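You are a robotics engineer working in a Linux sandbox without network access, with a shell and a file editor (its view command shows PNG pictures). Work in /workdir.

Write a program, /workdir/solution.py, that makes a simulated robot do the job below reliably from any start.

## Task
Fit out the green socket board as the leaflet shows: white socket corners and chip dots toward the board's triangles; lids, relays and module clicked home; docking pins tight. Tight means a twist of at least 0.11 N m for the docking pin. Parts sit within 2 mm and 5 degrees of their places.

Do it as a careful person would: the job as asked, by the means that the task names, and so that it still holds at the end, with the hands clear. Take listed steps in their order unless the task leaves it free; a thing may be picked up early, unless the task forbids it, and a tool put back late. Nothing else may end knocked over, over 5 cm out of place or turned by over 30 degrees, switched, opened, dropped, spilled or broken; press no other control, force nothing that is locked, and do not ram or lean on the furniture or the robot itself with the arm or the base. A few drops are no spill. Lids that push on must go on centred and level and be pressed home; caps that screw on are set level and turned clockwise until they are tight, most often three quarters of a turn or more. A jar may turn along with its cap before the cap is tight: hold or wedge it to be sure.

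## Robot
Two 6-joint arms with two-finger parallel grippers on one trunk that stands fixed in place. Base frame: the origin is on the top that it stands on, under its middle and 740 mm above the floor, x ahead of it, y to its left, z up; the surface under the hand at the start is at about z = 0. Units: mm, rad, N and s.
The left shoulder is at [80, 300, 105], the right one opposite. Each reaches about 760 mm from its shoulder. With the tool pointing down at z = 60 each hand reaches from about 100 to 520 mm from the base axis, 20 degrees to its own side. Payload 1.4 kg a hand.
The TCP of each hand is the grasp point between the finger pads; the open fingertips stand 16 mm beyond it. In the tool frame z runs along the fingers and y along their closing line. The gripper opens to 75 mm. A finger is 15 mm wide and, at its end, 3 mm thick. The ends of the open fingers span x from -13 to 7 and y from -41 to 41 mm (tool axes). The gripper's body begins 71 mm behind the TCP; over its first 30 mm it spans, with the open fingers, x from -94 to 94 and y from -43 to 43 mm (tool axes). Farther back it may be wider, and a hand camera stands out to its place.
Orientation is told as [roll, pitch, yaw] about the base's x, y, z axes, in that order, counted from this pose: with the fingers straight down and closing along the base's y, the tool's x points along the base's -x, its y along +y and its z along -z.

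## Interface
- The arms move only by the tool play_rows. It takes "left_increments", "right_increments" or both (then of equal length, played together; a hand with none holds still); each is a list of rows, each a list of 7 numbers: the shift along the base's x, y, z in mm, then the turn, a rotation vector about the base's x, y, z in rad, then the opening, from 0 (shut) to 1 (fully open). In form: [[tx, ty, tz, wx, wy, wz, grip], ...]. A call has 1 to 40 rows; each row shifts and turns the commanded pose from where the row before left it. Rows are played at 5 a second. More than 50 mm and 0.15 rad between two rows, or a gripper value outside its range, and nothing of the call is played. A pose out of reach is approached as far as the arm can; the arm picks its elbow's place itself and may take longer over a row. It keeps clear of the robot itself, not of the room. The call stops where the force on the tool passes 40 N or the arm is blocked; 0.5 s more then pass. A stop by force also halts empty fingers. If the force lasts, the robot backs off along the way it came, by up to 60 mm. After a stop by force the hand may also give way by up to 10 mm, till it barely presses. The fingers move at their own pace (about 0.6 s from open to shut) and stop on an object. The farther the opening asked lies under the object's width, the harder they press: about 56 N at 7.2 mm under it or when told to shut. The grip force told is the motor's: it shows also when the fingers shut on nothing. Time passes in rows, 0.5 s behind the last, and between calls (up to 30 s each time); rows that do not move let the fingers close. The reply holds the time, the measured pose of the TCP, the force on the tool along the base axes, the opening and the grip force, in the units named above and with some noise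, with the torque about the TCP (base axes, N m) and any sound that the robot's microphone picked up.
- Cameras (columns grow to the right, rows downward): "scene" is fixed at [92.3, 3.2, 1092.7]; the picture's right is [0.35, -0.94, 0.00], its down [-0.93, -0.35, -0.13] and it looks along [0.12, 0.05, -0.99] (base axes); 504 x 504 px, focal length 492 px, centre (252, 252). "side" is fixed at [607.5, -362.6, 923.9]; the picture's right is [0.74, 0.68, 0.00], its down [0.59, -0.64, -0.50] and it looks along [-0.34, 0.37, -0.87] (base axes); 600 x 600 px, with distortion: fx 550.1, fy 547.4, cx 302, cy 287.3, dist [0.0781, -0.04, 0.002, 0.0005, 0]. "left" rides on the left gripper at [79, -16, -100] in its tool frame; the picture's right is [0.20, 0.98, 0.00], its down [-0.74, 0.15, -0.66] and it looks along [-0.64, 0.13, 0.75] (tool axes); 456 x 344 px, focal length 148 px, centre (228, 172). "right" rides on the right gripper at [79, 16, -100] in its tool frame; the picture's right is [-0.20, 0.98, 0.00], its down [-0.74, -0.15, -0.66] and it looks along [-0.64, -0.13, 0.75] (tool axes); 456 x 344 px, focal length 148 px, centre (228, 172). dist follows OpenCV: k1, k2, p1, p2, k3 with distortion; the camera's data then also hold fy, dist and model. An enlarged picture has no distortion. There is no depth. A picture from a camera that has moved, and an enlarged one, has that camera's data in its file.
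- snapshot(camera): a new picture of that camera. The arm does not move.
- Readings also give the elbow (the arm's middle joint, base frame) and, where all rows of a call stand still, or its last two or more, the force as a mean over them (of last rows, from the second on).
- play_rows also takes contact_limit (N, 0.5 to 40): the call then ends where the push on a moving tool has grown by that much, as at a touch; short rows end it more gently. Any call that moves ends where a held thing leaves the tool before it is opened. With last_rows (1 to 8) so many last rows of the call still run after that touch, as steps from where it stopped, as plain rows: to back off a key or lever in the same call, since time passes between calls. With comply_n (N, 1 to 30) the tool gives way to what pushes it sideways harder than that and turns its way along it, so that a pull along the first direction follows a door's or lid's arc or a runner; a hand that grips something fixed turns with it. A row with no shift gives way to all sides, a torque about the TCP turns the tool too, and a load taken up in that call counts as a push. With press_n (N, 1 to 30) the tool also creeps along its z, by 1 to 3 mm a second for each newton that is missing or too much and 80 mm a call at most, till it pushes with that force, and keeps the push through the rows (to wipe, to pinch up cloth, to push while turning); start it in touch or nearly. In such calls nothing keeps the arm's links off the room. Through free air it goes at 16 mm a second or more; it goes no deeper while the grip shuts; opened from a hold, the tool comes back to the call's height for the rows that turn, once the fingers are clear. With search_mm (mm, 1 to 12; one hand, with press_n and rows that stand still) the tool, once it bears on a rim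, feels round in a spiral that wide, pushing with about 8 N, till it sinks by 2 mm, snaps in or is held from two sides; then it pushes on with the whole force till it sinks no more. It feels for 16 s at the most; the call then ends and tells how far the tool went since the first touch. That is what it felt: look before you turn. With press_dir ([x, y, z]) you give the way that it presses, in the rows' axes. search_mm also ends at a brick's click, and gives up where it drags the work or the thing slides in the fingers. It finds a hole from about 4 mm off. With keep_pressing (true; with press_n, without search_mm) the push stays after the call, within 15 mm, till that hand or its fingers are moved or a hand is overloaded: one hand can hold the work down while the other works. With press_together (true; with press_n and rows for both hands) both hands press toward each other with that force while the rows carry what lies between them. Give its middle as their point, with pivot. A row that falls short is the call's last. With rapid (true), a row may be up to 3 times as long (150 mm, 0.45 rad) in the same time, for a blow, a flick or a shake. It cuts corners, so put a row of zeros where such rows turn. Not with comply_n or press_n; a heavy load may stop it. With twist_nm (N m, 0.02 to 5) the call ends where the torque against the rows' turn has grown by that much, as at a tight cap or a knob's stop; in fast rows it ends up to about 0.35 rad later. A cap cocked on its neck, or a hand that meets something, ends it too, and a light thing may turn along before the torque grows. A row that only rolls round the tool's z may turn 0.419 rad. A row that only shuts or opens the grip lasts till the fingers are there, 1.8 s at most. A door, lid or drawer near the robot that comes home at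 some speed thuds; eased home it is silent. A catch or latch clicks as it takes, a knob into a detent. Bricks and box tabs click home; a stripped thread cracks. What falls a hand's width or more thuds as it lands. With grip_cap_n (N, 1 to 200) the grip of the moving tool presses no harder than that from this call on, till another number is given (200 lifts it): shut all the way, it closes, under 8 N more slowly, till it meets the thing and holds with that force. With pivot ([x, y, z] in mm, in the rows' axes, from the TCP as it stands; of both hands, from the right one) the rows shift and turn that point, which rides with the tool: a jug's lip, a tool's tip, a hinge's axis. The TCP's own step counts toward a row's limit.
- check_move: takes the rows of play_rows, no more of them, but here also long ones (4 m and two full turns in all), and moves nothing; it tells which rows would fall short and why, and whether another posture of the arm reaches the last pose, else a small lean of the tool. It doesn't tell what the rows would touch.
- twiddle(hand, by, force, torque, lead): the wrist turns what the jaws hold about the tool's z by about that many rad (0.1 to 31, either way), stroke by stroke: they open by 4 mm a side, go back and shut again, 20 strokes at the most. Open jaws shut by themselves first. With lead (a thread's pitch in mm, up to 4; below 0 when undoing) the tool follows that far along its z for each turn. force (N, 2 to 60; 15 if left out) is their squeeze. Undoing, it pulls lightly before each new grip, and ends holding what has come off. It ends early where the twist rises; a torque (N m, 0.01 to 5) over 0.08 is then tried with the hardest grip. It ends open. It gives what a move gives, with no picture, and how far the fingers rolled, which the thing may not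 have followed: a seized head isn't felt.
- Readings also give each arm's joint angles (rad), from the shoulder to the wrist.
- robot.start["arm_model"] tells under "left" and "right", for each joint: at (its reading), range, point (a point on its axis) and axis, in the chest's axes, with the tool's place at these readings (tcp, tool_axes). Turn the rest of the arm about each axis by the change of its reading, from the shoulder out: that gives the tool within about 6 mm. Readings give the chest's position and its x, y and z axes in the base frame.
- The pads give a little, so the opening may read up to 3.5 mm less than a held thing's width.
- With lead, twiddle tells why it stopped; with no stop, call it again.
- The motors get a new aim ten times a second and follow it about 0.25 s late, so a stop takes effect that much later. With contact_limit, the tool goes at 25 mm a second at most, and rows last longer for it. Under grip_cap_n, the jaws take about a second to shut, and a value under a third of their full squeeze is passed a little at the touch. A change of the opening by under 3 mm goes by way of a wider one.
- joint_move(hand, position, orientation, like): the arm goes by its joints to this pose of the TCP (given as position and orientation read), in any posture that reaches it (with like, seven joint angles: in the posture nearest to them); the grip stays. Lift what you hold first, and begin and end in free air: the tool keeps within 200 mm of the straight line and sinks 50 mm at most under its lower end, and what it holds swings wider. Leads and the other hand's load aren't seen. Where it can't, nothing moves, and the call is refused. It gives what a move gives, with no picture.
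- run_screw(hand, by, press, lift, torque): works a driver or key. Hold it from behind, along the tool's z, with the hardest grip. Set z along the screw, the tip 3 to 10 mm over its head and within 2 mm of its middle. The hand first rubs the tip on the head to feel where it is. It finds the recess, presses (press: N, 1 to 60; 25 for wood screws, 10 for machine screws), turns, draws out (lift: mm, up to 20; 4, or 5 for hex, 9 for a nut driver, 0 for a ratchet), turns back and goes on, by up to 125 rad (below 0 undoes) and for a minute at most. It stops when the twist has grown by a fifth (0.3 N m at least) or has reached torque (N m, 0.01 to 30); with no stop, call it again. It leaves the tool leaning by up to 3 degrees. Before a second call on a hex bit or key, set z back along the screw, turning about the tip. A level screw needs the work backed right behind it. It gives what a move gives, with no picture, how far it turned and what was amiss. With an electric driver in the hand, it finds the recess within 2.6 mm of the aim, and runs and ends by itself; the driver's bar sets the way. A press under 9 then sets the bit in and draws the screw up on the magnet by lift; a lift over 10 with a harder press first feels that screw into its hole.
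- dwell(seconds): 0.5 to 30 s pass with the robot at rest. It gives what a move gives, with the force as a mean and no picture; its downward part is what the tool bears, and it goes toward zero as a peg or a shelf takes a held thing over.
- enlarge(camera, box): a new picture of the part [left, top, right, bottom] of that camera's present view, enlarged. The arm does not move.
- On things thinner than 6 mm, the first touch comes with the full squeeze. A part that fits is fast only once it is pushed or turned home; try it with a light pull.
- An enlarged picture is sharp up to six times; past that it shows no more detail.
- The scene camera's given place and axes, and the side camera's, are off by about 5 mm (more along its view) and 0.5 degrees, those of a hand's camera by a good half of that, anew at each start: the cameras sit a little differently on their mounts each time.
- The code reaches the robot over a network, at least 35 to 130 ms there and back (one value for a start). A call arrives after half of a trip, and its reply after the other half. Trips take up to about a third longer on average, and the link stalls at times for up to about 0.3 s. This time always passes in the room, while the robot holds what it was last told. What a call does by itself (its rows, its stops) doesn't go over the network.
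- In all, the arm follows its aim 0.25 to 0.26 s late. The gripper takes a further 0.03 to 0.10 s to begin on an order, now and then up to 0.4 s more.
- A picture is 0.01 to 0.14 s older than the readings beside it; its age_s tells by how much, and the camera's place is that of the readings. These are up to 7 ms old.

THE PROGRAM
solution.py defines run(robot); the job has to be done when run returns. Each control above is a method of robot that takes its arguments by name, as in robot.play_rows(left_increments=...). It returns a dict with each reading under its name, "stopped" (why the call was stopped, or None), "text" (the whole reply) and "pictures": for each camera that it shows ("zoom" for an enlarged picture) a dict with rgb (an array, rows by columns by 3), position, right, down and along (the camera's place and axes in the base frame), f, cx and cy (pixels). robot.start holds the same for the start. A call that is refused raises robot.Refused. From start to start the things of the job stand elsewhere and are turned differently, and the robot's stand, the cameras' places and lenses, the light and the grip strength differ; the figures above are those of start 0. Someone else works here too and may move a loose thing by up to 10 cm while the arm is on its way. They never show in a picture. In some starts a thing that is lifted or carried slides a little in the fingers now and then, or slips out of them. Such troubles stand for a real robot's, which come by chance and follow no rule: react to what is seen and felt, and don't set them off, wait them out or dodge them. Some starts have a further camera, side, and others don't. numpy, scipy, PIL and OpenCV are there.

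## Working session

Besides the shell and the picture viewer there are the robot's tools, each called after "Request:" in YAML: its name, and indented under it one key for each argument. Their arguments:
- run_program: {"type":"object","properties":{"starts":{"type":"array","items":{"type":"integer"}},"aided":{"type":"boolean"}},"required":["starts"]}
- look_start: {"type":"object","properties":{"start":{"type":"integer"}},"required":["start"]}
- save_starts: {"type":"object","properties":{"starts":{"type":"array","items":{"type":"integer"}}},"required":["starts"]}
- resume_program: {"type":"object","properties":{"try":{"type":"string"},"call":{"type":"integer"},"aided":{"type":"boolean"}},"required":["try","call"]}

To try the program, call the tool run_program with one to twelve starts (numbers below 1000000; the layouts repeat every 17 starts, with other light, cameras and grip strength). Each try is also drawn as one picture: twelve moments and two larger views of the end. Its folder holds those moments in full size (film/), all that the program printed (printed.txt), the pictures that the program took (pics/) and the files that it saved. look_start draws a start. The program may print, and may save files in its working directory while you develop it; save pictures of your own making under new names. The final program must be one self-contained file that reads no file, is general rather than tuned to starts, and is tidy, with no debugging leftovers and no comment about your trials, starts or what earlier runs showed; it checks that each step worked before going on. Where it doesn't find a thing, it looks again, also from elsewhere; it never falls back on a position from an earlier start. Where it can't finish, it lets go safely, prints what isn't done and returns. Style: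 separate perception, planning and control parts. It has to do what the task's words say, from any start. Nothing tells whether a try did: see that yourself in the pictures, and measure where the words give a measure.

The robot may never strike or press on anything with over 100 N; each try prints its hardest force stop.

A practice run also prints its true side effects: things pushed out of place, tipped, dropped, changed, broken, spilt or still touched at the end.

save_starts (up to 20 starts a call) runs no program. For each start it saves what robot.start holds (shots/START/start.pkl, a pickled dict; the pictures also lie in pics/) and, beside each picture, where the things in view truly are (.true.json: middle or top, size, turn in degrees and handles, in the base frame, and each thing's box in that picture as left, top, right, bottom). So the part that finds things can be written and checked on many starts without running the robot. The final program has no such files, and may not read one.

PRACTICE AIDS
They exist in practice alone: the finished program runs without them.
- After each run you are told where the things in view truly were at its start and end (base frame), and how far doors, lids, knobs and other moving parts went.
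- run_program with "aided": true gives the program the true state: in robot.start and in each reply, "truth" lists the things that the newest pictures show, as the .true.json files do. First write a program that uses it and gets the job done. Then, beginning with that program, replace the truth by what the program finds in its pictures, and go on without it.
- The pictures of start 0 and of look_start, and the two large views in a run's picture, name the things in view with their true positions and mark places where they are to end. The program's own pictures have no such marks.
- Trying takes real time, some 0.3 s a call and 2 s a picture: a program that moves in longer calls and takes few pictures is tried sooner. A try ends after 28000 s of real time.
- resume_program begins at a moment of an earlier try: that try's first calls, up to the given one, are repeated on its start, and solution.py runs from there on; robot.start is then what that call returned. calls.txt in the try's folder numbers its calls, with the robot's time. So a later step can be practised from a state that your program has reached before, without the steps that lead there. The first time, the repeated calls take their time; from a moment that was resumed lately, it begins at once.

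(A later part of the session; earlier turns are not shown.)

```bash
cd /workdir && cat src/50_closeups.py src/60_clearance.py src/62_routes.py src/64_grasps.py
```

```text
# ======================================================================
# Perception: close-ups from a hand's camera
# ======================================================================

def fit_resting(kind, place, view, camera, screens, reach):
    """A part that rests within `reach` mm of a pose. Its height is known better than its size in the picture tells."""
    doubt = spread([reach / 2, reach / 2, 0.2], [0.4 * DEG, 0.4 * DEG, 5 * DEG])
    return search_shape(kind.shape, place, doubt, view, camera, reach, screens, np.array([-5, 0, 5]) * DEG, 3)


def has_paint(kind, place, view, camera):
    """Whether a picture shows the part's colour where the part should be."""
    middle = kind.core.corners.mean(0)
    points = transform(inverse(camera) @ place, middle + 0.65 * (surface_points(kind.core, 4) - middle))
    colours = cv2.remap(view.rgb, view.project(points)[None].astype(np.float32), None, cv2.INTER_LINEAR)
    paints = sort_tints(tint_of(np.log(colours + np.float32(4))))
    return (paints[kind.paint] | (paints["green"] & (kind is CHIP))).mean() > 0.3


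def recognise(kind, middle, view, camera, screens, bench):
    """A part that rests in any way near this point, or None."""
    pixel = np.linalg.norm(middle - camera[:3, 3]) / view.focal[0]
    table = TableMap(view.reduced(min(1.0, pixel / 0.55)), camera, screens)
    finder = PartFinder(table, bench)
    seen = finder.explain(kind, table.cells(at_height(circle(2 * kind.radius + 12, *middle[:2]), middle[2])), finder.free())
    return seen and fit_resting(kind, seen.fit.pose, view, camera, screens + bench.screens(), 4)


def squared(kind, hold):
    """A part's pose in the tool's frame as shut fingers leave it: centred between them and flat against them."""
    closing = hold[1, :3]
    if kind is PIN:
        axis = unit(closing * [1, 1, 0])
    else:
        axis = np.array(nearest_axis(closing), float)
    axes = rotation(np.cross(hold[:3, :3] @ axis, EY)) @ hold[:3, :3]
    return pose(transform(hold, kind.middle) * [1, 0, 1] - axes @ kind.middle, axes)


def fit_held(kind, hold, tool, view, camera, screens, reach):
    """A part between the fingers, within `reach` mm of this pose in the tool's frame."""
    guess = tool @ squared(kind, hold)
    doubt = spread([2.0, 0.5, 2.0], [1 * DEG, (0.7 if kind is CHIP else 4) * DEG, 1 * DEG], tool[:3, :3])
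    if not reach:
        return fit_shape(kind.shape, guess, doubt, [(view, camera)], screens, tool @ hold)
    return search_shape(kind.shape, guess, doubt, view, camera, reach, screens)


def fit_seated(kind, place, view, camera, screens):
    """A part that was let go on a seat: flat in it, unless the picture speaks for its standing high or on one edge."""
    sights, width = [(view, camera)], np.ptp(kind.core.corners[:, 0])
    flat = fit_shape(kind.shape, place, spread([0.7, 0.7, 0.3], [0.5 * DEG, 0.5 * DEG, 2 * DEG]), sights, screens)
    faults = [pose(EZ * kind.plug)] + [pose(EZ * kind.plug / 2, rotation(np.array([x, y, 0]) * kind.plug / width * tilt))
                                       for x, y, tilt in [(0, 0, 0), *[(*side, 1) for side in SIDES]][kind is CHIP:]]
    doubt = spread([1.2, 1.2, 0.3], [0.7 * DEG, 0.7 * DEG, 2 * DEG])
    faulty = max((fit_shape(kind.shape, place @ fault, doubt, sights, screens) for fault in faults), key=lambda fit: fit.support)
    return flat if flat.support + 0.07 * (flat.support > 0.5) > faulty.support else faulty


def fit_board(board, view, camera, screens, reach):
    """The board, within `reach` mm of a pose, in a picture that shows a piece of it."""
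    doubt = spread([2.0, 2.0, 1.0], [0.3 * DEG, 0.3 * DEG, 1 * DEG])
    if not reach:
        return fit_shape(BOARD_SHAPE, board, doubt, [(view, camera)], screens)
    return search_shape(BOARD_SHAPE, board, doubt, view, camera, reach, screens)


# ======================================================================
# Planning: keeping the hand, its load and the arm clear of things
# ======================================================================

TIP = 16.0
FINGER_LEVELS = [(TIP, -6, 6, 0, 3), (2, -20, 6.5, 0, 5.3), (-19, -40, 7, 0, 9.5), (-33, -60, 7, 0, 16),
                 (-42, -94, 7, 0, 24), (-57, -94, 7, 0, 32)]


class Hand:
    """The room that a gripper takes at one opening: points in its tool frame, each with a distance to keep."""

    def __init__(self, side, opening):
        camera_y = -16 if side == "left" else 16
        rails = 112 + max(0, opening - 35)
        self.solids = finger_solids(opening, FINGER_LEVELS) + [box(100, rails, -80, -57, -40)]
        points = np.concatenate([surface_points(solid, 4 if solid.corners[:, 2].min() > 0 else 11) for solid in self.solids])
        points = np.unique(points.round(2), axis=0)
        balls = np.array([(-44, 0, -z, 42) for z in (100, 130, 160)] + [(84, camera_y, -106, 24)]
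                         + [(x, camera_y / 2, -128 + x / 4, 14) for x in (0, 20, 40, 60)], float)
        self.solids += [octagon(76, -175, -80, -44), box(36, 36, -124, -88, 84, camera_y), box(80, 24, -138, -105, 30, camera_y / 2)]
        self.points = np.concatenate([points, balls[:, :3]])
        self.margins = np.concatenate([0.5 + 0.06 * (TIP - points[:, 2]), balls[:, 3]])

    @cached_property
    def clutter(self):
        return Clutter((solid, np.eye(4), 0.0) for solid in self.solids)


@lru_cache(maxsize=None)
def _hand(side, opening):
    return Hand(side, opening)


def hand_at(side, opening):
    return _hand(side, round(opening))


def arm_balls(points):
    """Balls, as middles and radii, that cover the upper arm, the forearm and the wrist."""
    _, shoulder, elbow, wrist, side, _ = points
    middles = np.concatenate([np.linspace(shoulder, elbow, 6), np.linspace(elbow, wrist, 6)[1:], [side]])
    return middles, np.full(len(middles), 48.0)


class Clutter:
    """Convex bodies on the table, each given as a solid, its pose and how far to grow it."""

    def __init__(self, bodies):
        self.bodies = list(bodies)
        count = max([len(solid.planes) for solid, _, _ in self.bodies], default=1)
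        self.planes = np.zeros((len(self.bodies), count, 4), np.float32)
        self.low, self.high = np.zeros((2, len(self.bodies), 3))
        for number, (solid, frame, grow) in enumerate(self.bodies):
            planes = solid.planes @ inverse(frame) - [0, 0, 0, grow]
            self.planes[number] = planes[np.arange(count) % len(planes)]
            corners = transform(frame, solid.corners)
            self.low[number], self.high[number] = corners.min(0) - grow, corners.max(0) + grow

    def room(self, points, margins, enough=20.0):
        """The least distance of the points from any body, less their margins; `enough` at the most."""
        reach = (np.broadcast_to(margins, len(points)) + enough)[:, None]
        above, below = points + reach, points - reach
        bodies = np.flatnonzero(((self.low < above.max(0)) & (self.high > below.min(0))).all(1))
        if not len(bodies):
            return enough
        near = ((self.low[bodies, None] < above) & (self.high[bodies, None] > below)).all(2)
        body, point = np.nonzero(near)
        if not len(body):
            return enough
        planes = self.planes[bodies[body]]
        distance = (np.einsum("nkj,nj->nk", planes[..., :3], points[point]) + planes[..., 3]).max(1)
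        return min(enough, (distance - reach[point, 0]).min() + enough)


def arm_bodies(model, joints, opening):
    """An arm that stands still, as bodies for the other one to keep clear of."""
    tool, points, _ = model.actual.chain(joints)
    bodies = [(solid, tool, 8.0) for solid in hand_at(model.side, opening).solids]
    for start, end in zip(points[1:4], points[2:5]):
        axes = Rotation.align_vectors([end - start], [EZ])[0].as_matrix()
        bodies.append((octagon(90, -40, np.linalg.norm(end - start) + 40), pose(start, axes), 5.0))
    return bodies + [(octagon(150, -60, 75), pose(points[2]), 5.0)]


def backed(tool, distance):
    return shifted(tool, -tool[:3, 2] * distance)


def rest_pose(model, heading=28 * DEG, radius=205, height=140):
    """The hand pointing down, at a heading that counts outward from straight ahead."""
    heading *= 1 if model.side == "left" else -1
    position = model.base + radius * np.array([math.cos(heading), math.sin(heading)])
    return pose([*position, height], rotation(EZ * heading) @ TOOL_DOWN)


def gateway(model, tool):
    """A pose over the open table from which the hand can head for a tool pose near the robot's body."""
    offset = tool[:2, 3] - model.base
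    heading = math.atan2(offset[1], offset[0]) * (1 if model.side == "left" else -1)
    return rest_pose(model, np.clip(heading, -45 * DEG, 45 * DEG), 240)


class Mover:
    """One arm among the things on the table, with its fingers at some opening and perhaps a load."""

    JOINT_MARGIN = 0.04
    ANY_RADIUS = (0, 999)

    def __init__(self, model, clutter, opening, load=None, tips_on_table=False):
        self.model, self.arm, self.clutter = model, model.actual, clutter
        self.hand = hand_at(model.side, opening)
        self.points, self.margins = self.hand.points, self.hand.margins
        if load is not None:
            self.points, self.margins = np.concatenate([self.points, load]), np.append(self.margins, np.full(len(load), 0.5))
        self.off_table = self.points[:, 2] < (-4 if tips_on_table else np.inf)

    def reaches(self, tool):
        return self.arm.margin(tool) > self.JOINT_MARGIN

    def room(self, joints, enough):
        """How far the hand, its load and the arm stay from touching anything; `enough` at the most."""
        tool, axes, _ = self.arm.chain(joints)
        points = transform(tool, self.points)
        middles, radii = arm_balls(axes)
        own = np.linalg.norm(points[::4, None] - middles[:6], axis=2) - radii[:6] - self.margins[::4, None] / 2
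        return min(self.clutter.room(points, self.margins, enough), self.clutter.room(middles[4:], radii[4:], enough),
                   (points[:, 2] - self.margins)[self.off_table].min(), own.min())

    def fits(self, tool, room=0.0):
        return self.reaches(tool) and self.room(self.arm.solve(tool), room + 1) >= room

    def leaned(self, tool, pivot=None, room=None):
        """The pose, leaned about a point toward or away from the arm's base as little as it takes; else None."""
        pivot = tool[:3, 3] if pivot is None else pivot
        axis = np.cross(unit(np.append(pivot[:2] - self.arm.base, 0)), EZ)
        for lean in sorted(range(-45, 61, 3), key=abs):
            result = pose(pivot) @ turn(axis, lean * DEG) @ pose(-pivot) @ tool
            if self.reaches(result) if room is None else self.fits(result, room):
                return result
        return None

    def _lifted(self, joints, height, radius=ANY_RADIUS):
        tool = self.arm.chain(joints)[0]
        offset = tool[:2, 3] - self.arm.base
        position = self.arm.base + unit(offset) * np.clip(np.linalg.norm(offset), *radius)
        result = self.leaned(pose([*position, max(height, tool[2, 3])], tool[:3, :3]))
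        return joints if result is None else self.arm.solve(result)

    def _slack(self, route, worst):
        """The least room along a route beyond what is wanted, which is little at its ends; gives up below `worst`."""
        steps = np.array([route[0]] + joint_steps(self.arm, route, 14.0, 0.1))
        way = np.append(0, np.cumsum(np.abs(np.diff(steps, axis=0) * [350, 350, 300, 200, 170, 100]).max(1)))
        wanted = np.minimum(np.minimum(way, way[-1] - way) * 0.2 - 1.5, 12.0)
        slack = 0.0
        for joints, room in zip(steps[1:-1], wanted[1:-1]):
            slack = min(slack, self.room(joints, max(room, 0) + 1) - room)
            if slack < worst:
                break
        return slack

    def _arch(self, start, end, heading, radius, height):
        """A route at some height and range of radius; given a heading, the wrist does its turning there."""
        middle = [self._lifted(joints, height, radius) for joints in (start, end)]
        if heading is not None:
            swing = self.arm.solve(rest_pose(self.model, heading))[0]
            middle[1:1] = [np.append(swing, joints[1:]) for joints in middle]
        return [start, self._lifted(start, height), *middle, self._lifted(end, height), end]

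    def _arches(self, start, end):
        if gap(self.arm.chain(start)[0], self.arm.chain(end)[0])[0] < 45:
            yield [start, end]
        for way in itertools.product((None, -20 * DEG), (self.ANY_RADIUS, (190, 400), (230, 300)), (90, 115, 145, 200)):
            yield self._arch(start, end, *way)

    def _exits(self, joints):
        """These joint angles, and others with more room to which the way from them is free."""
        tool, random = self.arm.chain(joints)[0], np.random.default_rng(0)
        nearby = (nudged(backed(tool, random.uniform(0, 90)), random.normal(size=6) * [50, 50, 30, 0.2, 0.2, 0.2]) for _ in range(120))
        roomy = (self.arm.solve(other) for other in itertools.chain([gateway(self.model, tool)], nearby) if self.fits(other, 15))
        return [joints, *itertools.islice((other for other in roomy if self._slack([joints, other], -4) >= -4), 8)]

    def _detours(self, start, end):
        pairs = itertools.product(enumerate(self._exits(start)), enumerate(self._exits(end)))
        for (_, first), (_, last) in sorted(pairs, key=lambda pair: pair[0][0] + pair[1][0]):
            yield [start, *self._arch(first, last, None, self.ANY_RADIUS, 0), end]

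    def route(self, start, goal, allowed):
        """Joint waypoints from joint angles to a tool pose, over and round what is in the way; None if there are none."""
        best, most = None, -10.0
        for routes, enough in ((self._arches, 0), (self._detours, -5)):
            for route in routes(start, self.arm.solve(goal)) if best is None else ():
                slack = self._slack(route, most)
                if slack > most and allowed(route):
                    best, most = route, slack
                if most >= enough:
                    break
        return best


def joint_steps(arm, route, shift, spin):
    """Joint angles along a route, so close together that the tool's steps stay under these sizes."""
    steps = []
    for start, end in zip(route, route[1:]):
        if np.abs(end - start).max() < 1e-4:
            continue
        tools = [arm.chain(joints)[0] for joints in np.linspace(start, end, 5)]
        longest = np.max([gap(a, b) for a, b in zip(tools, tools[1:])], axis=0)
        steps += list(np.linspace(start, end, math.ceil(4.3 * (longest / [shift, spin]).max()) + 1)[1:])
    return steps or [route[-1]]


# ======================================================================
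# Planning: ways to hold a part, and to reach it where it lies or goes
# ======================================================================

FINGER_OUTLINE = np.array([(-6, TIP), (6, TIP), (7, -19), (-40, -19), (-20, 2)], float)
HANDOVER_GAP, BACK_OFF = 4.0, 38.0


@dataclass(eq=False)
class Grasp:
    tool: np.ndarray    # the tool's pose in the part's frame
    width: float
    cost: float = 0.0

    def lowest(self, up):
        """How far down the fingers reach, along a direction in the part's frame."""
        return (transform(self.tool, np.insert(FINGER_OUTLINE, 1, 0, axis=1)) @ up).min()


def grip_cost(kind, faces, tool):
    """The cost of a grasp by how much of the faces its pads cover, and how centrally; None if too little."""
    x, y, z = transform(inverse(tool), kind.points).T
    if ((np.abs(y) > faces.size[faces.axis] / 2 + 1) & (z < TIP + 2) & (x < 8) & (x > z - TIP - 8)).any():
        return None
    shares = [[0] if axis == faces.axis else np.arange(-4, 5) / 9 for axis in range(3)]
    spots = np.array(list(itertools.product(*shares))) * faces.size + faces.centre
    x, _, z = transform(inverse(tool), spots).T
    covered = (z < TIP) & (z > -10) & (x < 6) & (x > np.maximum(-12, z - TIP - 5))
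    if covered.sum() < 3:
        return None
    depth = np.ptp(z[covered]) + faces.size[2 if faces.axis < 2 else 0] / 9
    if depth < min(5.5, faces.size[2] - 1.5):
        return None
    return 8 / depth + 0.12 * np.linalg.norm(spots[covered, :2].mean(0))


@lru_cache(maxsize=None)
def grasps_of(kind, up=UP):
    """Grasps, best first, of a part that rests with this axis of its own up."""
    grasps, rise = [], np.array(up, float)
    floor = kind.floor if up == UP else 1.5 - kind.resting(up)[2, 3]
    shifts = list(itertools.product((0, -4, 4), (0, 4, 8))) if kind.turns == 2 or kind is PIN else [(0, 0)]
    for faces, flip, lean in itertools.product(kind.faces, (1, -1), np.arange(-48, 49, 8) * DEG):
        if up[faces.axis]:
            continue
        closing = np.eye(3)[faces.axis]
        approach = rotation(closing * lean) @ -rise
        axes = np.column_stack([np.cross(flip * closing, approach), flip * closing, approach])
        reach = min(10.0, np.abs(approach) @ faces.size / 2 + 5)
        for offset, shallower in shifts:
            aim = faces.centre + axes[:, 0] * (offset + (0 if kind is PIN and up == UP else 2))
            grasp = Grasp(pose(aim + approach * (reach - TIP), axes), faces.size[faces.axis])
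            grasp.tool = backed(grasp.tool, max(0, floor - grasp.lowest(rise)) / math.cos(lean) + shallower)
            cost = grip_cost(kind, faces, grasp.tool)
            if cost is not None:
                grasp.cost = cost + faces.cost + 3 * lean * lean + 0.5 * abs(lean) + 0.03 * abs(offset)
                grasps.append(grasp)
    return sorted(grasps, key=lambda grasp: grasp.cost)


def alike(kind, place):
    """The poses that the part cannot be told from, with the same axis up."""
    poses = [place @ turn(EZ, 2 * math.pi * k / kind.turns) for k in range(kind.turns)]
    return [other for other in poses if other[2, :3] @ place[2, :3] > 0.99]


def nearest_alike(kind, place, near):
    """The same part's pose, turned to look alike, that is nearest to another pose."""
    return min((place @ turn(EZ, 2 * math.pi * k / kind.turns) for k in range(kind.turns)), key=lambda other: gap(other, near)[1])


def variants(kind, grasp):
    """The same grasp on the part turned to look alike."""
    return [replace(grasp, tool=turn(EZ, 2 * math.pi * k / kind.turns) @ grasp.tool)
            for k in range(0, kind.turns, 6 if kind is PIN else 1)]


def resembles(kind, grasp, other):
    return any((gap(variant.tool, other.tool) < np.array([3, 6 * DEG])).all() for variant in variants(kind, grasp))


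def steepness(kind, grasp, mount):
    """How steeply the camera looks down on a part that is held upright: 1 from straight above."""
    return unit(transform(grasp.tool, mount[:3, 3]) - kind.middle)[2]


def banked(tool, width, bank):
    """A tool that closes level, tipped sideways and raised so far that its lower finger keeps its height."""
    pivot = transform(tool, PAD)
    return pose(pivot + EZ * (width / 2 + 9) * abs(math.sin(bank))) @ turn(unit(tool[:3, 0] * [1, 1, 0]), bank) @ pose(-pivot) @ tool


def hands_room(side, grasp, other_side, other):
    """The least room between two hands on one part, while either opens and draws back from it."""
    if grasp.tool[:3, 2] @ other.tool[:3, 2] > math.cos(55 * DEG):
        return -1.0
    room = 3.0
    for (side_a, a), (side_b, b) in itertools.permutations([(side, grasp), (other_side, other)]):
        still, moving = hand_at(side_a, a.width), hand_at(side_b, b.width + 2 * HANDOVER_GAP)
        for distance in (0, 12, BACK_OFF):
            relative = inverse(a.tool) @ backed(b.tool, distance)
            room = min(room, still.clutter.room(transform(relative, moving.points), moving.margins + 1, 3),
                       moving.clutter.room(transform(inverse(relative), still.points), still.margins + 1, 3))
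            if room < 0:
                return room
    return room
```

```bash
cd /workdir && cat src/66_planner.py src/70_arm.py
```

```text
# ======================================================================
# Planning: how a part gets to its seat
# ======================================================================

PICK_LIFT, HOVER = 8.0, 6.0
STAGING_COST, HANDOVER_COST = 6.0, 8.0
GUARDED = 180.0     # the robot may keep a hand out of places this near to its column or to an arm's foot
OTHER = {"left": "right", "right": "left"}


@dataclass
class Access:
    """How a hand comes to a part's place and leaves it."""
    side: str
    grasp: Grasp
    place: np.ndarray   # the part's pose there
    tool: np.ndarray    # the tool's pose there,
    lifted: np.ndarray  # straight above it,
    clear: np.ndarray   # and where the fingertips are well over the part
    opening: float
    cost: float
    mounts: bool = False

    def moved(self, motion):
        return replace(self, **{name: motion @ getattr(self, name) for name in ("place", "tool", "lifted", "clear")})


@dataclass
class Handover:
    place: np.ndarray   # the part's pose in the air
    grasp: Grasp        # the taking hand's grasp
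    cost: float


@dataclass(frozen=True)
class Ease:
    """How far a plan may depart from the most careful way."""
    slack: float = 0.0      # comes off all clearances
    strangers: bool = True  # whether it heeds the things that are only guessed at
    banks: tuple = (0,)     # by which the hand may tip sideways to take the part


def cheapest(options):
    return min(filter(None, options), key=lambda option: option.cost, default=None)


def dearer(option, extra):
    return option and replace(option, cost=option.cost + extra)


class Planner:
    """Ways for one part to one seat: straight there, from hand to hand, or by a free spot on the table.

    `allows` tells whether the robot lets its hands go to some poses.
    """

    def __init__(self, bench, models, allows, part, seat, ease=Ease()):
        self.models, self.allows, self.part, self.kind = models, allows, part, part.kind
        self.slack, self.banks = ease.slack, ease.banks
        bodies = [(solid, frame, grow - ease.slack) for solid, frame, grow in bench.bodies([part], ease.strangers)]
        self.clutter = Clutter(bodies)
        self.clutters = {OTHER[side]: Clutter(bodies + arm_bodies(model, model.actual.solve(rest_pose(model)), 75))
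                         for side, model in models.items()}     # with the other arm at rest
        self.goal = shifted(bench.board @ seat.place, EZ * self.kind.drop)
        for method in ("mounting", "handover", "finishers"):
            setattr(self, method, lru_cache(maxsize=None)(getattr(self, method)))

    def _access(self, side, grasp, place, lift, bank):
        model, tool = self.models[side], banked(place @ grasp.tool, grasp.width, bank)
        margin = model.actual.margin(tool)
        if margin < Mover.JOINT_MARGIN + (0 if self.slack else 0.04):
            return None
        if not Mover(model, self.clutter, max(grasp.width - 2 * self.slack, 0), tips_on_table=True).fits(tool):
            return None
        lifted = shifted(tool, EZ * lift)
        height = transform(place, self.kind.points)[:, 2].max() + 16 - grasp.lowest(place[2, :3]) - place[2, 3]
        inward = unit(np.append(model.base - tool[:2, 3], 0))
        inward -= tool[:3, 1] * (inward @ tool[:3, 1])
        for gap_cost, finger_gap in ((0, 6.5), (0.6, 4.0), (2.0, 2.2)):
            mover = Mover(model, self.clutters[side], grasp.width + 2 * finger_gap, tips_on_table=True)
            room = mover.room(model.actual.solve(tool), 3.0)
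            if room < 0 or not mover.fits(lifted):
                continue
            for way in (EZ, -tool[:3, 2], EZ + inward * 0.7):
                clear = shifted(lifted, way / way[2] * max(height - lift, 12))
                if mover.fits(clear) and mover.fits(between(lifted, clear, 0.5)) and self.allows({side: [clear, lifted, tool]}):
                    cost = gap_cost + (3 - room) / 4 + max(0, 0.25 - margin) * 3 + 15 * bank * bank
                    return Access(side, grasp, place, tool, lifted, clear, grasp.width + 2 * finger_gap, cost)
        return None

    def access(self, side, grasp, place, lift=PICK_LIFT, bank=0.0):
        """The cheapest access to any of the poses that look like this one, starting by `lift` mm straight up; or None."""
        best = None
        for other in sorted(alike(self.kind, place), key=lambda other: -self.models[side].actual.margin(other @ grasp.tool)):
            best = cheapest([best, self._access(side, grasp, other, lift, bank)])
            if best is not None and best.cost < 0.8:
                break
        return best

    def mounting(self, side, grasp):
        """The access to the seat with a grasp, or None."""
        if grasp.tool[2, 2] > -math.cos((6 if self.kind is PIN else 52) * DEG + 0.04 * self.slack):
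            return None
        found = self.access(side, grasp, self.goal, self.kind.plug + HOVER - self.kind.drop)
        shallow = max(0, 0.55 - steepness(self.kind, grasp, self.models[side].mount))
        return found and replace(found, mounts=True, cost=found.cost + 30 * shallow * shallow + 2 * shallow)

    def _cheapest(self, side, up, find, count, least=0.0):
        """The cheapest few of what `find` gives, at a cost of `least` or more, for the grasps with this axis up."""
        found = []
        for grasp in grasps_of(self.kind, up):
            if len(found) >= count and grasp.cost + least > found[count - 1][0].cost:
                break
            option = dearer(find(side, grasp), grasp.cost)
            if option is not None:
                found = sorted(found + [(option, grasp)], key=lambda pair: pair[0].cost)
        return found[:count]

    def finishers(self, side, up):
        """The best grasps, on the part with this axis up, from which it needs no setting down again; with their costs."""
        found = self._cheapest(side, up, self.mounting, 60) if up == UP else self._cheapest(side, up, self.finishing, 4, HANDOVER_COST + 1)
        return [(option.cost, grasp) for option, grasp in found]

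    def finishing(self, side, grasp):
        mounting = self.mounting(side, grasp)
        return mounting if mounting is not None and mounting.cost < 4 else cheapest([mounting, self.handover(side, grasp)])

    def onward(self, side, grasp):
        """What a hand should do with the part that it holds: an Access to the seat or to a free spot, a Handover, or None."""
        mounting = self.mounting(side, grasp)
        if mounting is not None:
            return mounting
        return (self.staging(side, grasp, upright=True) or self.handover(side, grasp, ask=True)
                or self.staging(side, grasp, upright=False))

    @cached_property
    def on_seat(self):
        """Whether the part stands in its seat or on the seat's rim."""
        place = nearest_alike(self.kind, self.part.pose, self.goal)
        return (gap(place, self.goal) < np.array([self.kind.plug + 8, 20 * DEG])).all()

    def taking(self, side, grasp):
        """The access to the part where it lies, or None. On its seat it is taken the way it was brought."""
        if self.on_seat:
            mounting = self.mounting(side, grasp)
            return mounting and mounting.moved(nearest_alike(self.kind, self.part.pose, self.goal) @ inverse(self.goal))
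        return next(filter(None, (self.access(side, grasp, self.part.pose, bank=bank) for bank in self.banks)), None)

    def _shuns(self, failed, side, grasp):
        """Whether such a grasp is among the picks that have failed, or that hand has failed too often."""
        grasps = [access.grasp for access in failed if access.side == side]
        return len(grasps) > 2 or any(resembles(self.kind, other, grasp) for other in grasps)

    def straight(self, failed=()):
        """The best pick from which the same hand can mount the part, or None."""
        def both(side, grasp):
            mounting = None if self._shuns(failed, side, grasp) else self.mounting(side, grasp)
            return mounting and dearer(self.taking(side, grasp), mounting.cost)

        return cheapest(option for side in self.models for option, _ in self._cheapest(side, self.part.up, both, 1))

    def pick(self, failed=(), may_stage=True):
        """The best pick from which the part can get to its seat in any way, or None."""
        best = self.straight(failed)
        if self.on_seat or (best is not None and best.cost < STAGING_COST + 4):
            return best
        options = [dearer(self.taking(side, grasp), grasp.cost) for side in self.models
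                   for grasp in grasps_of(self.kind, self.part.up) if not self._shuns(failed, side, grasp)]
        options = sorted(filter(None, options), key=lambda option: option.cost)
        steep = [option for option in options if UP in self._attitudes(option.grasp)]
        for way, tried, least in ((partial(self.staging, upright=True), steep[:6 * may_stage], STAGING_COST + 4),
                                  (self.handover, options[:60], HANDOVER_COST + 4),
                                  (partial(self.staging, upright=False), options[:12 * may_stage], STAGING_COST + HANDOVER_COST + 8)):
            for option in tried:
                if best is not None and best.cost < option.cost + least:
                    break
                onward = way(option.side, option.grasp)
                best = cheapest([best, onward and dearer(option, onward.cost)])
        return best

    @cached_property
    def _spots(self):
        """Free spots on the table, those between the arms first."""
        body = [(0, 0)] + [model.base for model in self.models.values()]
        grid = np.array([spot for spot in itertools.product(range(135, 480, 15), range(-390, 391, 15))
                         if all(math.dist(spot, point) > GUARDED + 20 for point in body)], float)
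        ring = circle(2 * self.kind.radius + 14, count=12)
        rooms = np.array([self.clutter.room(at_height(np.vstack([ring, ring / 2, [0, 0]]) + spot, 4), 0, 22) for spot in grid])
        order = np.argsort(np.linalg.norm(grid - [225, 0], axis=1) - 5 * rooms)
        spots = []
        for spot in grid[order][rooms[order] > 0]:
            if all(np.linalg.norm(spot - other) > 28 for other in spots):
                spots.append(spot)
        return spots[:40]

    def _attitudes(self, grasp):
        """The part's axes that can point up when it is set down from this grasp, the upright one first."""
        sides = [tuple(sign * x for x in up) for up in self.kind.sides for sign in (1, -1)]
        return [up for up in [UP] * (self.kind is not MODULE) + sides + [DOWN]
                if grasp.tool[:3, 2] @ up < -0.6 and grasp.lowest(up) + self.kind.resting(up)[2, 3] > self.kind.floor * (self.kind is CHIP) - 1.0]

    def _settings(self, side, grasp, rest):
        """Accesses to free spots, over which the part has this pose, each with its spot's rank."""
        for rank, spot in enumerate(self._spots):
            for yaw in np.arange(0, 2 * math.pi / len(alike(self.kind, rest)) - 1e-3, 30 * DEG):
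                down = self.access(side, grasp, flat_pose(*spot, 0, yaw) @ rest)
                if down is not None:
                    yield rank, down

    def anywhere(self, side, grasp):
        """The access to any free spot, or None. A part that cannot be set down flat is let go just over the table."""
        hanging = pose(EZ * max(TIP + 1, transform(inverse(grasp.tool), self.kind.points)[:, 2].max()), TOOL_DOWN) @ inverse(grasp.tool)
        rests = [self.kind.resting(up) for up in self._attitudes(grasp)] + [hanging]
        return next((down for rest in rests for _, down in self._settings(side, grasp, rest)), None)

    def staging(self, side, grasp, upright):
        """The access to a spot where the part can rest, upright or not, and be taken anew for its seat; or None."""
        for up in [up for up in self._attitudes(grasp) if (up == UP) == upright]:
            takings = sorted(((cost, taker, taking) for taker in self.models for cost, taking in self.finishers(taker, up)[:4]),
                             key=lambda option: option[0])
            best = None
            for rank, down in self._settings(side, grasp, self.kind.resting(up)) if takings else ():
                if best is not None and best.cost < STAGING_COST + takings[0][0] + 1.0 + 0.2 * rank:
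                    break
                for cost, taker, taking in takings:
                    cost += STAGING_COST + 0.1 * rank
                    again = (best is None or cost + down.cost < best.cost) and self.access(taker, taking, down.place)
                    best = cheapest([best, again and dearer(down, cost + again.cost)])
            if best is not None:
                return best
        return None

    def handover(self, side, grasp, ask=False):
        """A handover to a grasp with which the other hand can mount the part, or None. The robot is asked only if told."""
        options = [(cost + (3 - room) * 0.6, variant) for cost, taking in self.finishers(OTHER[side], UP)
                   for variant in variants(self.kind, taking)
                   for room in [hands_room(side, grasp, OTHER[side], variant)] if room >= -self.slack / 2]
        for cost, taking in sorted(options, key=lambda option: option[0])[:6]:
            place = self._meeting({side: grasp, OTHER[side]: taking}, ask)
            if place is not None:
                return Handover(place, taking, cost + HANDOVER_COST)
        return None

    def _meeting(self, grasps, ask):
        """A pose in the air between the arms at which both can hold the part, or None."""
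        left, right = grasps["left"].tool[:3], grasps["right"].tool[:3]
        across = unit(right[:, 2] - left[:, 2])
        down = left[:, 2] + right[:, 2] + 0.05 * (left[:, 0] + right[:, 0]) + 0.01 * left[:, 0]
        down = unit(down - across * (down @ across))
        level = np.array([np.cross(across, -down), across, -down])
        options = []
        for x, swing, lean, bank in itertools.product((220, 280), (0, -30, 30, -60, 60), (0, 25, 50), (0, -25, 25)):
            axes = rotation(EZ * swing * DEG) @ rotation(-EY * lean * DEG) @ rotation(EX * bank * DEG) @ level
            place = pose(np.array([x, 0, 135]) - axes @ self.kind.middle, axes)
            margin = 0.45
            for side, grasp in grasps.items():
                margin = min(margin, self.models[side].actual.margin(place @ grasp.tool)) if margin > 0.15 else margin
            if margin > 0.15:
                options.append((abs(swing) / 200 + lean / 200 + abs(bank) / 100 - 3 * margin, place))
        for _, place in sorted(options, key=lambda option: option[0])[:8]:
            tools = {side: [backed(place @ grasp.tool, BACK_OFF), place @ grasp.tool] for side, grasp in grasps.items()}
            if all(Mover(self.models[side], self.clutter, grasps[side].width + 2 * HANDOVER_GAP).fits(tool, 10)
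                   for side in tools for tool in tools[side]) and (not ask or self.allows(tools)):
                return place
        return None


# ======================================================================
# Control: one arm
# ======================================================================

FULL_OPENING = 75.0
TRAVEL_STEP = 42.0, 0.135


class Setback(Exception):
    """A step did not work out; the job looks again and goes on."""


class Link:
    """The robot's controls, with the newest readings kept at hand."""

    def __init__(self, robot):
        self.robot, self.readings = robot, robot.start
        self.clicks = 0     # how many have been heard

    def call(self, control, **arguments):
        try:
            reply = getattr(self.robot, control)(**arguments)
        except self.robot.Refused as refusal:
            raise Setback(f"{control} was refused: {refusal}") from refusal
        if "left_position" in reply:
            self.readings = reply
        self.clicks += any(sound in str(reply.get("heard")) for sound in ("snap", "click"))
        return reply

    def enlarge(self, camera, box):
        return self.call("enlarge", camera=camera, box=[float(edge) for edge in box])["pictures"]["zoom"]


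class Arm:
    """Moves and senses one hand. All poses here are true ones: the arm's model turns them into readings."""

    def __init__(self, link, side):
        self.link, self.side = link, side
        self.model = ArmModel(link.robot.start, side)
        self.opening = FULL_OPENING     # as last ordered
        self.part = None                # what it holds,
        self.hold = None                # that part's pose in the tool's frame,
        self.grip_width = None          # its width between the fingers,
        self.range_error = 0.0          # and how much farther from the camera it looks than it is

    def reading(self, name):
        return self.link.readings[f"{self.side}_{name}"]

    @property
    def joints(self):
        joints = self.model.nominal.solve(tool_reading(self.link.readings, self.side))
        return np.array(self.reading("joint angles"))[Kinematics.MOVING] if joints is None else joints

    @property
    def pose(self):
        return self.model.actual.chain(self.joints)[0]

    @property
    def width(self):
        return self.reading("width")

    @property
    def load(self):
        """How hard the hand is pushed up."""
        return self.reading("contact_force")[2]

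    @property
    def grasp(self):
        return Grasp(inverse(self.hold), self.grip_width)

    @property
    def held_pose(self):
        return self.pose @ self.hold

    @property
    def still_row(self):
        return [0.0] * 6 + [self.opening / FULL_OPENING]

    def rows(self, steps):
        tools = [self.model.nominal.chain(joints)[0] for joints in [self.joints, *steps]]
        return [[*map(float, np.concatenate(difference(a, b))), self.opening / FULL_OPENING] for a, b in zip(tools, tools[1:])]

    def play(self, rows, may_stop=False, **options):
        """Play rows; tells whether they ran to their end."""
        for first in range(0, len(rows), 40):
            stopped = self.link.call("play_rows", **{f"{self.side}_increments": rows[first:first + 40]}, **options)["stopped"]
            if self.part is not None and self.width < self.grip_width - 4.5:
                lost, self.part = self.part, None
                raise Setback(f"the {lost.kind.name} slipped out of the {self.side} hand")
            if stopped and not may_stop:
                raise Setback(f"the {self.side} arm was stopped: {stopped}")
            if stopped:
                return False
        return True

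    def follow(self, route):
        self.play(self.rows(joint_steps(self.model.nominal, route, *TRAVEL_STEP)))

    def visit(self, tools, **options):
        """Move through poses, one to a row."""
        steps = [self.model.actual.solve(tool) for tool in tools]
        if any(joints is None for joints in steps):
            raise Setback(f"the {self.side} arm cannot reach")
        return self.play(self.rows(steps), **options)

    def line(self, goal, step=12.0, **options):
        """Move straight to a pose, by `step` mm a row."""
        start = self.pose
        distance, angle = gap(start, goal)
        count = max(1, math.ceil(distance / step), math.ceil(angle / 0.06))
        return self.visit([between(start, goal, (k + 1) / count) for k in range(count)], **options)

    def nudge(self, offset, step=3.0, **options):
        """Shift the commanded pose, whether or not the hand is free to follow."""
        return self.line(shifted(self.pose, offset), step, **options)

    def settle(self, goal, within=1.0, tries=3):
        """Correct for the give of the joints until the hand stands at a pose. The wrist sticks in turns of a degree."""
        for _ in range(tries):
            shift, spin = difference(self.pose, goal)
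            if np.linalg.norm(spin) > 1.5 * DEG:
                self.line(goal)
            elif np.linalg.norm(shift) > within:
                self.nudge(shift)

    def press(self, force, **options):
        """Push straight down with a force, then ease off."""
        down = self.rows([self.model.actual.solve(shifted(self.pose, -EZ))])[0][:3]
        self.stand(8, may_stop=True, press_n=force, press_dir=down, **options)
        self.ease()

    def ease(self):
        """Lift the commanded pose until the hand barely bears on anything."""
        for _ in range(3):
            if self.load > 7:
                self.nudge(EZ * self.load / 4, may_stop=True)

    def stand(self, rows=1, **options):
        return self.play([self.still_row] * rows, **options)

    def set_opening(self, opening, **options):
        self.opening = float(np.clip(opening, 0, FULL_OPENING))
        return self.stand(**options)

    def take(self, part, place, width):
        """Shut the fingers on a part at this pose; tells whether they hold it."""
        self.set_opening(0)
        if not -3.6 < self.width - width < 2.5:
            return False
        self.part, self.hold, self.grip_width = part, squared(part.kind, inverse(self.pose) @ place), width
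        self.range_error = part.kind.range_error
        return True

    def let_go(self, opening):
        part, self.part = self.part, None
        self.set_opening(opening, may_stop=True)
        return part

    def look(self, middle, radius):
        """An enlarged picture from the hand's camera of a ball, with the camera's pose."""
        camera, wide = self.pose @ self.model.mount, self.model.wide
        local = transform(inverse(camera), middle)
        size = np.array([wide.width, wide.height])
        half = size / 2 * np.clip(2 * radius * wide.focal[0] / max(local[2], 1) / wide.height, 1 / 6, 1)
        centre = np.clip(wide.project(local) + 0.5, half, size - half)
        return View(self.link.enlarge(self.side, [*(centre - half), *(centre + half)])), camera

    @property
    def sight(self):
        """The direction from the camera to the held part."""
        return unit(transform(self.held_pose, self.part.kind.middle) - (self.pose @ self.model.mount)[:3, 3])

    def correct_height(self, excess):
        """A touch has shown that the held part looks too high by this much: put that down to its range."""
        sight, usual = self.sight, self.part.kind.range_error
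        error = np.clip(self.range_error + excess / min(sight[2], -0.5), usual - 3, usual + 3)
        self.hold = inverse(self.pose) @ shifted(self.held_pose, sight * (self.range_error - error))
        self.range_error = error

    def update_hold(self, view, camera, screens, reaches):
        """Fit the held part in a close-up, searching ever wider; returns the pose in which it appears."""
        kind, error, fits = self.part.kind, self.sight * self.range_error, []
        for reach in reaches:
            if all(fit.support < 0.45 for fit in fits):
                fits.append(fit_held(kind, self.hold, shifted(self.pose, error), view, camera, [self.fingers(), *screens], reach))
        best = max(fits, key=lambda fit: fit.support)
        if best.support < 0.33:
            raise Setback(f"the {kind.name} does not sit between the fingers as it should")
        self.hold = inverse(self.pose) @ shifted(best.pose, -error)
        return best.pose

    def check_hold(self):
        view, camera = self.look(transform(self.held_pose, self.part.kind.middle), self.part.kind.radius + 12)
        self.update_hold(view, camera, [], (5, 12))

    def fingers(self, grow=1.0):
        """The fingers, as a screen for fits."""
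        return finger_shape(round(self.width * 2) / 2), self.pose, grow
```

```bash
cd /workdir && cat src/72_hands.py src/74_survey.py
```

```text
# ======================================================================
# Control: both arms over the bench
# ======================================================================

class Hands:
    """Moves either arm through free air, clear of the things on the bench and of the other arm."""

    def __init__(self, link, bench):
        self.link, self.bench = link, bench
        self.arms = {side: Arm(link, side) for side in OTHER}
        self.models = {side: arm.model for side, arm in self.arms.items()}
        self.answers = {}   # what the robot has said of poses near its body

    def other(self, arm):
        return self.arms[OTHER[arm.side]]

    def mover(self, arm, bodies=None):
        other = self.other(arm)
        bodies = self.bench.bodies() if bodies is None else bodies
        if other.part is not None:
            bodies = bodies + [(solid, other.held_pose, 1.0) for solid in other.part.kind.hull]
        load = None if arm.part is None else transform(arm.hold, arm.part.kind.points)
        opening = max(arm.opening, arm.width)
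        return Mover(arm.model, Clutter(bodies + arm_bodies(other.model, other.joints, other.width)), opening, load)

    def rows_together(self, steps):
        """Rows that take the hands through these joint angles and end together."""
        rows = {side: self.arms[side].rows(joints) for side, joints in steps.items()}
        count = max(map(len, rows.values()))
        return {f"{side}_increments": [self.arms[side].still_row] * (count - len(rows[side])) + rows[side] for side in rows}

    def _passes(self, routes):
        """Whether the robot's own guard against meeting itself lets the hands take these routes."""
        steps = {side: joint_steps(self.models[side].nominal, route, 110.0, 0.45) for side, route in routes.items()}
        try:
            reply = self.link.call("check_move", **self.rows_together(steps))
        except Setback:
            return True
        return not any(f"{side} hand would fall short" in reply for side in routes)

    def allows(self, tools):
        """Whether the robot lets the hands come down through these poses. It is asked only where they are near its body."""
        routes, near = {}, len(tools) > 1
        for side, poses in tools.items():
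            arm = self.arms[side]
            routes[side] = [arm.joints] + [arm.model.actual.solve(tool) for tool in (gateway(arm.model, poses[0]), *poses)]
            near |= any(min(math.dist(tool[:2, 3], arm.model.base), math.hypot(*tool[:2, 3])) < GUARDED for tool in poses)
        if not near:
            return True
        question = np.concatenate([arm.joints for arm in self.arms.values()] + [route[k] for route in routes.values() for k in (2, -1)])
        question = *routes, *np.round(question / 0.04)
        if question not in self.answers:
            self.answers[question] = self._passes(routes)
        return self.answers[question]

    def travel(self, arm, goal, bodies=None):
        route = self.mover(arm, bodies).route(arm.joints, goal, lambda route: self._passes({arm.side: route}))
        if route is None:
            raise Setback(f"the {arm.side} arm finds no free way")
        arm.follow(route)

    def park(self, arm):
        goal = rest_pose(arm.model)
        distance, angle = gap(arm.pose, goal)
        if distance > 30 or angle > 0.2:
            self.travel(arm, goal)

    def swing(self, *stance):
        """Swing both hands, high over the table, to a heading and a radius; without them, to rest."""
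        goals = {side: rest_pose(arm.model, *stance) for side, arm in self.arms.items()}
        if all(gap(arm.pose, goals[side])[0] < 35 for side, arm in self.arms.items()):
            return
        steps = {side: joint_steps(arm.model.nominal, [arm.joints, arm.model.actual.solve(goals[side])], *TRAVEL_STEP)
                 for side, arm in self.arms.items()}
        reply = self.link.call("play_rows", **self.rows_together(steps))
        if reply["stopped"]:
            raise Setback(f"the arms were stopped on their way: {reply['stopped']}")


class Calibration:
    """Finds how an arm truly stands, from its camera's views of its own fingers and of the board."""

    VIEWS = [(0, 22, 0, 290), (-75, 0, 0, 230), (-40, 30, -25, 260), (0, -10, 0, 230), (40, 30, 25, 260), (75, 0, 0, 230)]

    def __init__(self, hands, arm):
        self.hands, self.arm, self.model, self.board = hands, arm, arm.model, hands.bench.board
        self.middle = transform(self.board, EZ * PCB_TOP)
        self.bodies = [(box(900, 400, 0, 500, 0, 370), self.board, 0.0), (box(2000, 2000, 0, 55), np.eye(4), 0.0),
                       (octagon(110, 0, 1200), np.eye(4), 0.0)]

    def sight_fingers(self):
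        arm = self.arm
        view, camera = arm.look(transform(arm.pose, [-10, 0, -5]), 52)
        fit = search_shape(arm.fingers()[0], arm.pose, spread(3, 0.3 * DEG), view, camera, 8)
        if fit.support > 0.3:
            self.model.finger_sight = transform(inverse(camera) @ fit.pose, PAD)
            self.model.calibrate()

    def viewpoint(self, roll, tilt, bank, distance):
        heading = math.atan2(*(self.middle[:2] - self.model.base)[::-1])
        axes = Rotation.from_euler("ZYX", [heading, -tilt * DEG, bank * DEG]).as_matrix() @ rotation(EZ * roll * DEG) @ TOOL_DOWN
        sight = unit(self.model.mount[:3, 2] + EZ * 1.1) * distance + self.model.mount[:3, 3]
        return self.hands.mover(self.arm, self.bodies).leaned(pose(self.middle - axes @ sight, axes), self.middle, room=12)

    def sight_board(self):
        rough = not self.model.board_sights
        view, camera = self.arm.look(self.middle, 135 if rough else 100)
        yaws = np.array([-7, -3.5, 0, 3.5, 7] if rough else [-3, 0, 3]) * DEG
        fit = search_shape(BOARD_SHAPE, self.board, spread(20, 5 * DEG), view, camera, 60 if rough else 25,
                           [self.arm.fingers()], yaws, 3 if rough else 2)
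        if fit.support > 0.4:
            self.model.board_sights.append((self.arm.joints, inverse(camera) @ fit.pose, self.board))
            self.model.calibrate()

    def run(self):
        self.sight_fingers()
        for view in self.VIEWS:
            goal = self.viewpoint(*view)
            if goal is not None:
                self.hands.travel(self.arm, goal, self.bodies)
                self.arm.stand()
                self.sight_board()
        self.hands.travel(self.arm, rest_pose(self.model), self.bodies)


# ======================================================================
# Control: looking over the bench
# ======================================================================

class Survey:
    """Keeps the record of the bench true to what the cameras show."""

    TILES = 3
    AT_REST, STRETCHED, INWARD = (), (12 * DEG, 320), (-38 * DEG, 205)  # stances of the arms, which hide different things

    def __init__(self, hands):
        self.hands, self.link, self.bench = hands, hands.link, hands.bench
        self.wide = View(self.link.robot.start["pictures"]["scene"])
        self.camera = self.wide.frame
        self.stance = self.AT_REST  # in which the arms leave the board in view
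        self.first = None           # the map from before any part was moved
        self.hidden = []            # strangers that the parked arms hide
        self.blind_spots = None     # points of the table that the fixed camera does not see

    def _screens(self, looking=None):
        """The robot, as far as it can hide things; `looking` is the arm whose own camera is used."""
        bodies = list(self.bench.fixtures)
        for arm in self.hands.arms.values():
            bodies += [(solid, frame, grow) for solid, frame, grow in arm_bodies(arm.model, arm.joints, arm.width)
                       if arm is not looking or solid.depth(transform(inverse(frame) @ arm.pose, arm.model.mount[:3, 3])) < -30]
        return bodies

    def _scene_map(self, stance):
        """A map from the fixed camera, for which the resting arms swing to a stance and back."""
        self.hands.swing(*stance)
        width, height = self.wide.width / self.TILES, self.wide.height / self.TILES
        view = stitched([[self.link.enlarge("scene", [column * width, row * height, (column + 1) * width, (row + 1) * height])
                          for column in range(self.TILES)] for row in range(self.TILES)])
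        table = TableMap(view, self.camera, self._screens())
        self.hands.swing()
        return table

    def find_board(self):
        """Find the board, and level the fixed camera by it."""
        fits = {}
        for stance in (self.AT_REST, self.STRETCHED, self.INWARD):
            table = self._scene_map(stance)
            fit = table.find_board()
            if fit is not None:
                fits[stance] = fit
                if table.shows(transform(fit.pose, BOARD_SHAPE.points)).mean() > 0.7:
                    break
        if not fits:
            raise Setback("the board is not to be seen")
        self.stance, fit = max(fits.items(), key=lambda item: item[1].evidence)
        self.bench.board = flat_pose(*fit.pose[:2, 3], 0, yaw_of(fit.pose))
        self.camera = self.bench.board @ inverse(fit.pose) @ self.camera

    def first_look(self):
        bench = self.bench
        bench.fixtures = robot_bodies(self.hands.models.values())
        tables = [self._scene_map(self.stance), self._scene_map(self.INWARD)]
        bench.fixtures += list(filter(None, [table.find_leaflet(bench) for table in tables]))[:1]
        self._set_tray([table.find_tray(bench) for table in tables])
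        spare = discover([PartFinder(table, bench) for table in tables], bench)
        self.first = tables[0]
        self.hidden = [body for body in tables[1].find_strangers(bench) if not self.first.shows(body[0].corners.mean(0)[None])[0]]
        self.hidden += [(solid, part.pose, 1.0) for part in spare for solid in part.kind.hull]
        self._set_strangers(self.first)
        spots = self._spots()
        self.blind_spots = spots[~np.any([table.shows(spots, 14) for table in tables], 0)]
        self._search(self.blind_spots, KINDS)

    def _set_tray(self, fits):
        best = max(filter(None, fits), key=lambda fit: fit.evidence, default=None)
        if best is not None:
            self.bench.tray = flat_pose(*best.pose[:2, 3], 0, yaw_of(best.pose))

    def _set_strangers(self, table=None):
        """Note what else stands on the table; what has turned out to be a part is no stranger."""
        def strange(body):
            middle = transform(body[1], body[0].corners.mean(0))
            return all(math.dist(middle[:2], part.middle[:2]) > part.kind.radius + 8 for part in self.bench.parts)

        self.hidden = list(filter(strange, self.hidden))
        self.bench.strangers = table.find_strangers(self.bench) + self.hidden if table else list(filter(strange, self.bench.strangers))

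    def _follow_carriers(self, table):
        """Notice where the board or the tray has been shifted."""
        bench = self.bench
        fit = table.track(BOARD_SHAPE, bench.board, bench.screens())
        fit = fit if fit.support > 0.45 else table.find_board(bench.screens()) or fit
        if fit.support > 0.45 and (gap(fit.pose, bench.board) > np.array([1.5, 0.8 * DEG])).any():
            bench.move_board(flat_pose(*fit.pose[:2, 3], 0, yaw_of(fit.pose)))
        if bench.tray is None or table.track(TRAY_SHAPE, bench.tray, bench.screens()).evidence < 0:
            self._set_tray([table.find_tray(bench)])

    def _review(self, table):
        """Forget the parts that have gone from their places, and find those that are missing."""
        finder = PartFinder(table, self.bench, self.first)
        for part in list(self.bench.parts):
            if not part.mounted and not finder.still_there(part):
                self.bench.parts.remove(part)
        discover([finder], self.bench)

    def refresh(self):
        """Park the arms and bring the record up to date; returns the map."""
        for arm in self.hands.arms.values():
            self.hands.park(arm)
        table = self._scene_map(self.stance)
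        self._follow_carriers(table)
        self._review(table)
        self._set_strangers(table)
        return table

    def inspect(self, seats):
        """Reopen those of these seats whose parts are seen to be gone."""
        finder = PartFinder(self.refresh(), self.bench, self.first)
        for seat in seats:
            if finder.has_left(seat.part):
                self.bench.parts.remove(seat.part)
                seat.reopen()

    def find(self, kind):
        """Look for a part of this kind from more and more places, until one is found."""
        def again():
            self.bench.phantoms.clear()
            self.refresh()

        for look in (lambda: self._review(self._scene_map(self.INWARD)), lambda: self._search(self.blind_spots, [kind]), again,
                     lambda: self._search(self._spots(), [kind])):
            if not self.bench.loose(kind):
                look()
        self._set_strangers()

    def reconsider(self, kind):
        """Look at the loose parts of a kind from near by, where they may turn out to lie otherwise or to be none."""
        for part in self.bench.loose(kind):
            table = self._look_at(part.middle)
            if table is not None and table.shows(part.middle[None], 14)[0]:
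                self.bench.parts.remove(part)
                discover([PartFinder(table, self.bench)], self.bench)
                self.bench.phantoms.append(part)

    def _spots(self):
        """Points all over the table at which a part could lie."""
        spots = at_height(list(itertools.product(range(40, 630, 20), range(-480, 481, 20))), 12)
        fixtures = Clutter(self.bench.fixtures)
        return np.array([spot for spot in spots if within_reach(*spot[:2]) and fixtures.room(spot[None], 8) > 0])

    def _search(self, spots, kinds):
        """Look at these points with the hands' cameras, for as long as parts of these kinds are missing."""
        while len(spots) and any(self.bench.missing(kind) > 0 for kind in kinds):
            near = np.linalg.norm(spots[:, None] - spots, axis=2) < 75
            densest = (near.sum(1) / (150 + np.linalg.norm(spots[:, :2] - [250, 0], axis=1))).argmax()
            table = self._look_at(spots[densest])
            done = near[densest] if table is None else table.shows(spots, 14) | (np.linalg.norm(spots - spots[densest], axis=1) < 25)
            spots = spots[~done]
            if table is not None:
                discover([PartFinder(table, self.bench)], self.bench)
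                self._set_strangers()

    def _look_at(self, target):
        """A map from a hand's camera of the table round a point; None where no hand can see it."""
        for arm, tool in viewpoints(self.hands, target):
            try:
                self.hands.park(self.hands.other(arm))
                self.hands.travel(arm, tool)
            except Setback:
                continue
            arm.stand()
            view, camera = arm.look(target, 95)
            return TableMap(view, camera, self._screens(arm))
        return None


def viewpoints(hands, target):
    """Arms and their poses, the best first, from which a hand's camera shows the table round a point."""
    options, probes = [], at_height(circle(50, *target[:2], 8), target[2])
    for arm, radius, heading, roll in itertools.product(hands.arms.values(), (210, 290, 370), range(-60, 31, 15), range(-100, 101, 50)):
        tool = rest_pose(arm.model, heading * DEG, radius, 150) @ turn(EZ, roll * DEG)
        camera, wide = tool @ arm.model.mount, arm.model.wide
        local = transform(inverse(camera), target)
        if local[2] > 0 and wide.contains(wide.project(local), 30) and np.linalg.norm(local) < 480:
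            bodies = hands.bench.fixtures + [(solid, tool, 6.0) for solid in hand_at(arm.side, arm.width).solids[:-2]]
            hidden = np.any([solid.hides(*(transform(inverse(frame), points) for points in (camera[:3, 3], probes)), grow)
                             for solid, frame, grow in bodies], 0)
            options.append((np.linalg.norm(local) ** 2 / local[2] + 900 * hidden.mean(), arm, tool))
    for cost, arm, tool in sorted(options, key=lambda option: option[0])[:12]:
        if cost < 1000 and hands.mover(arm).fits(tool, 15):
            yield arm, tool
```

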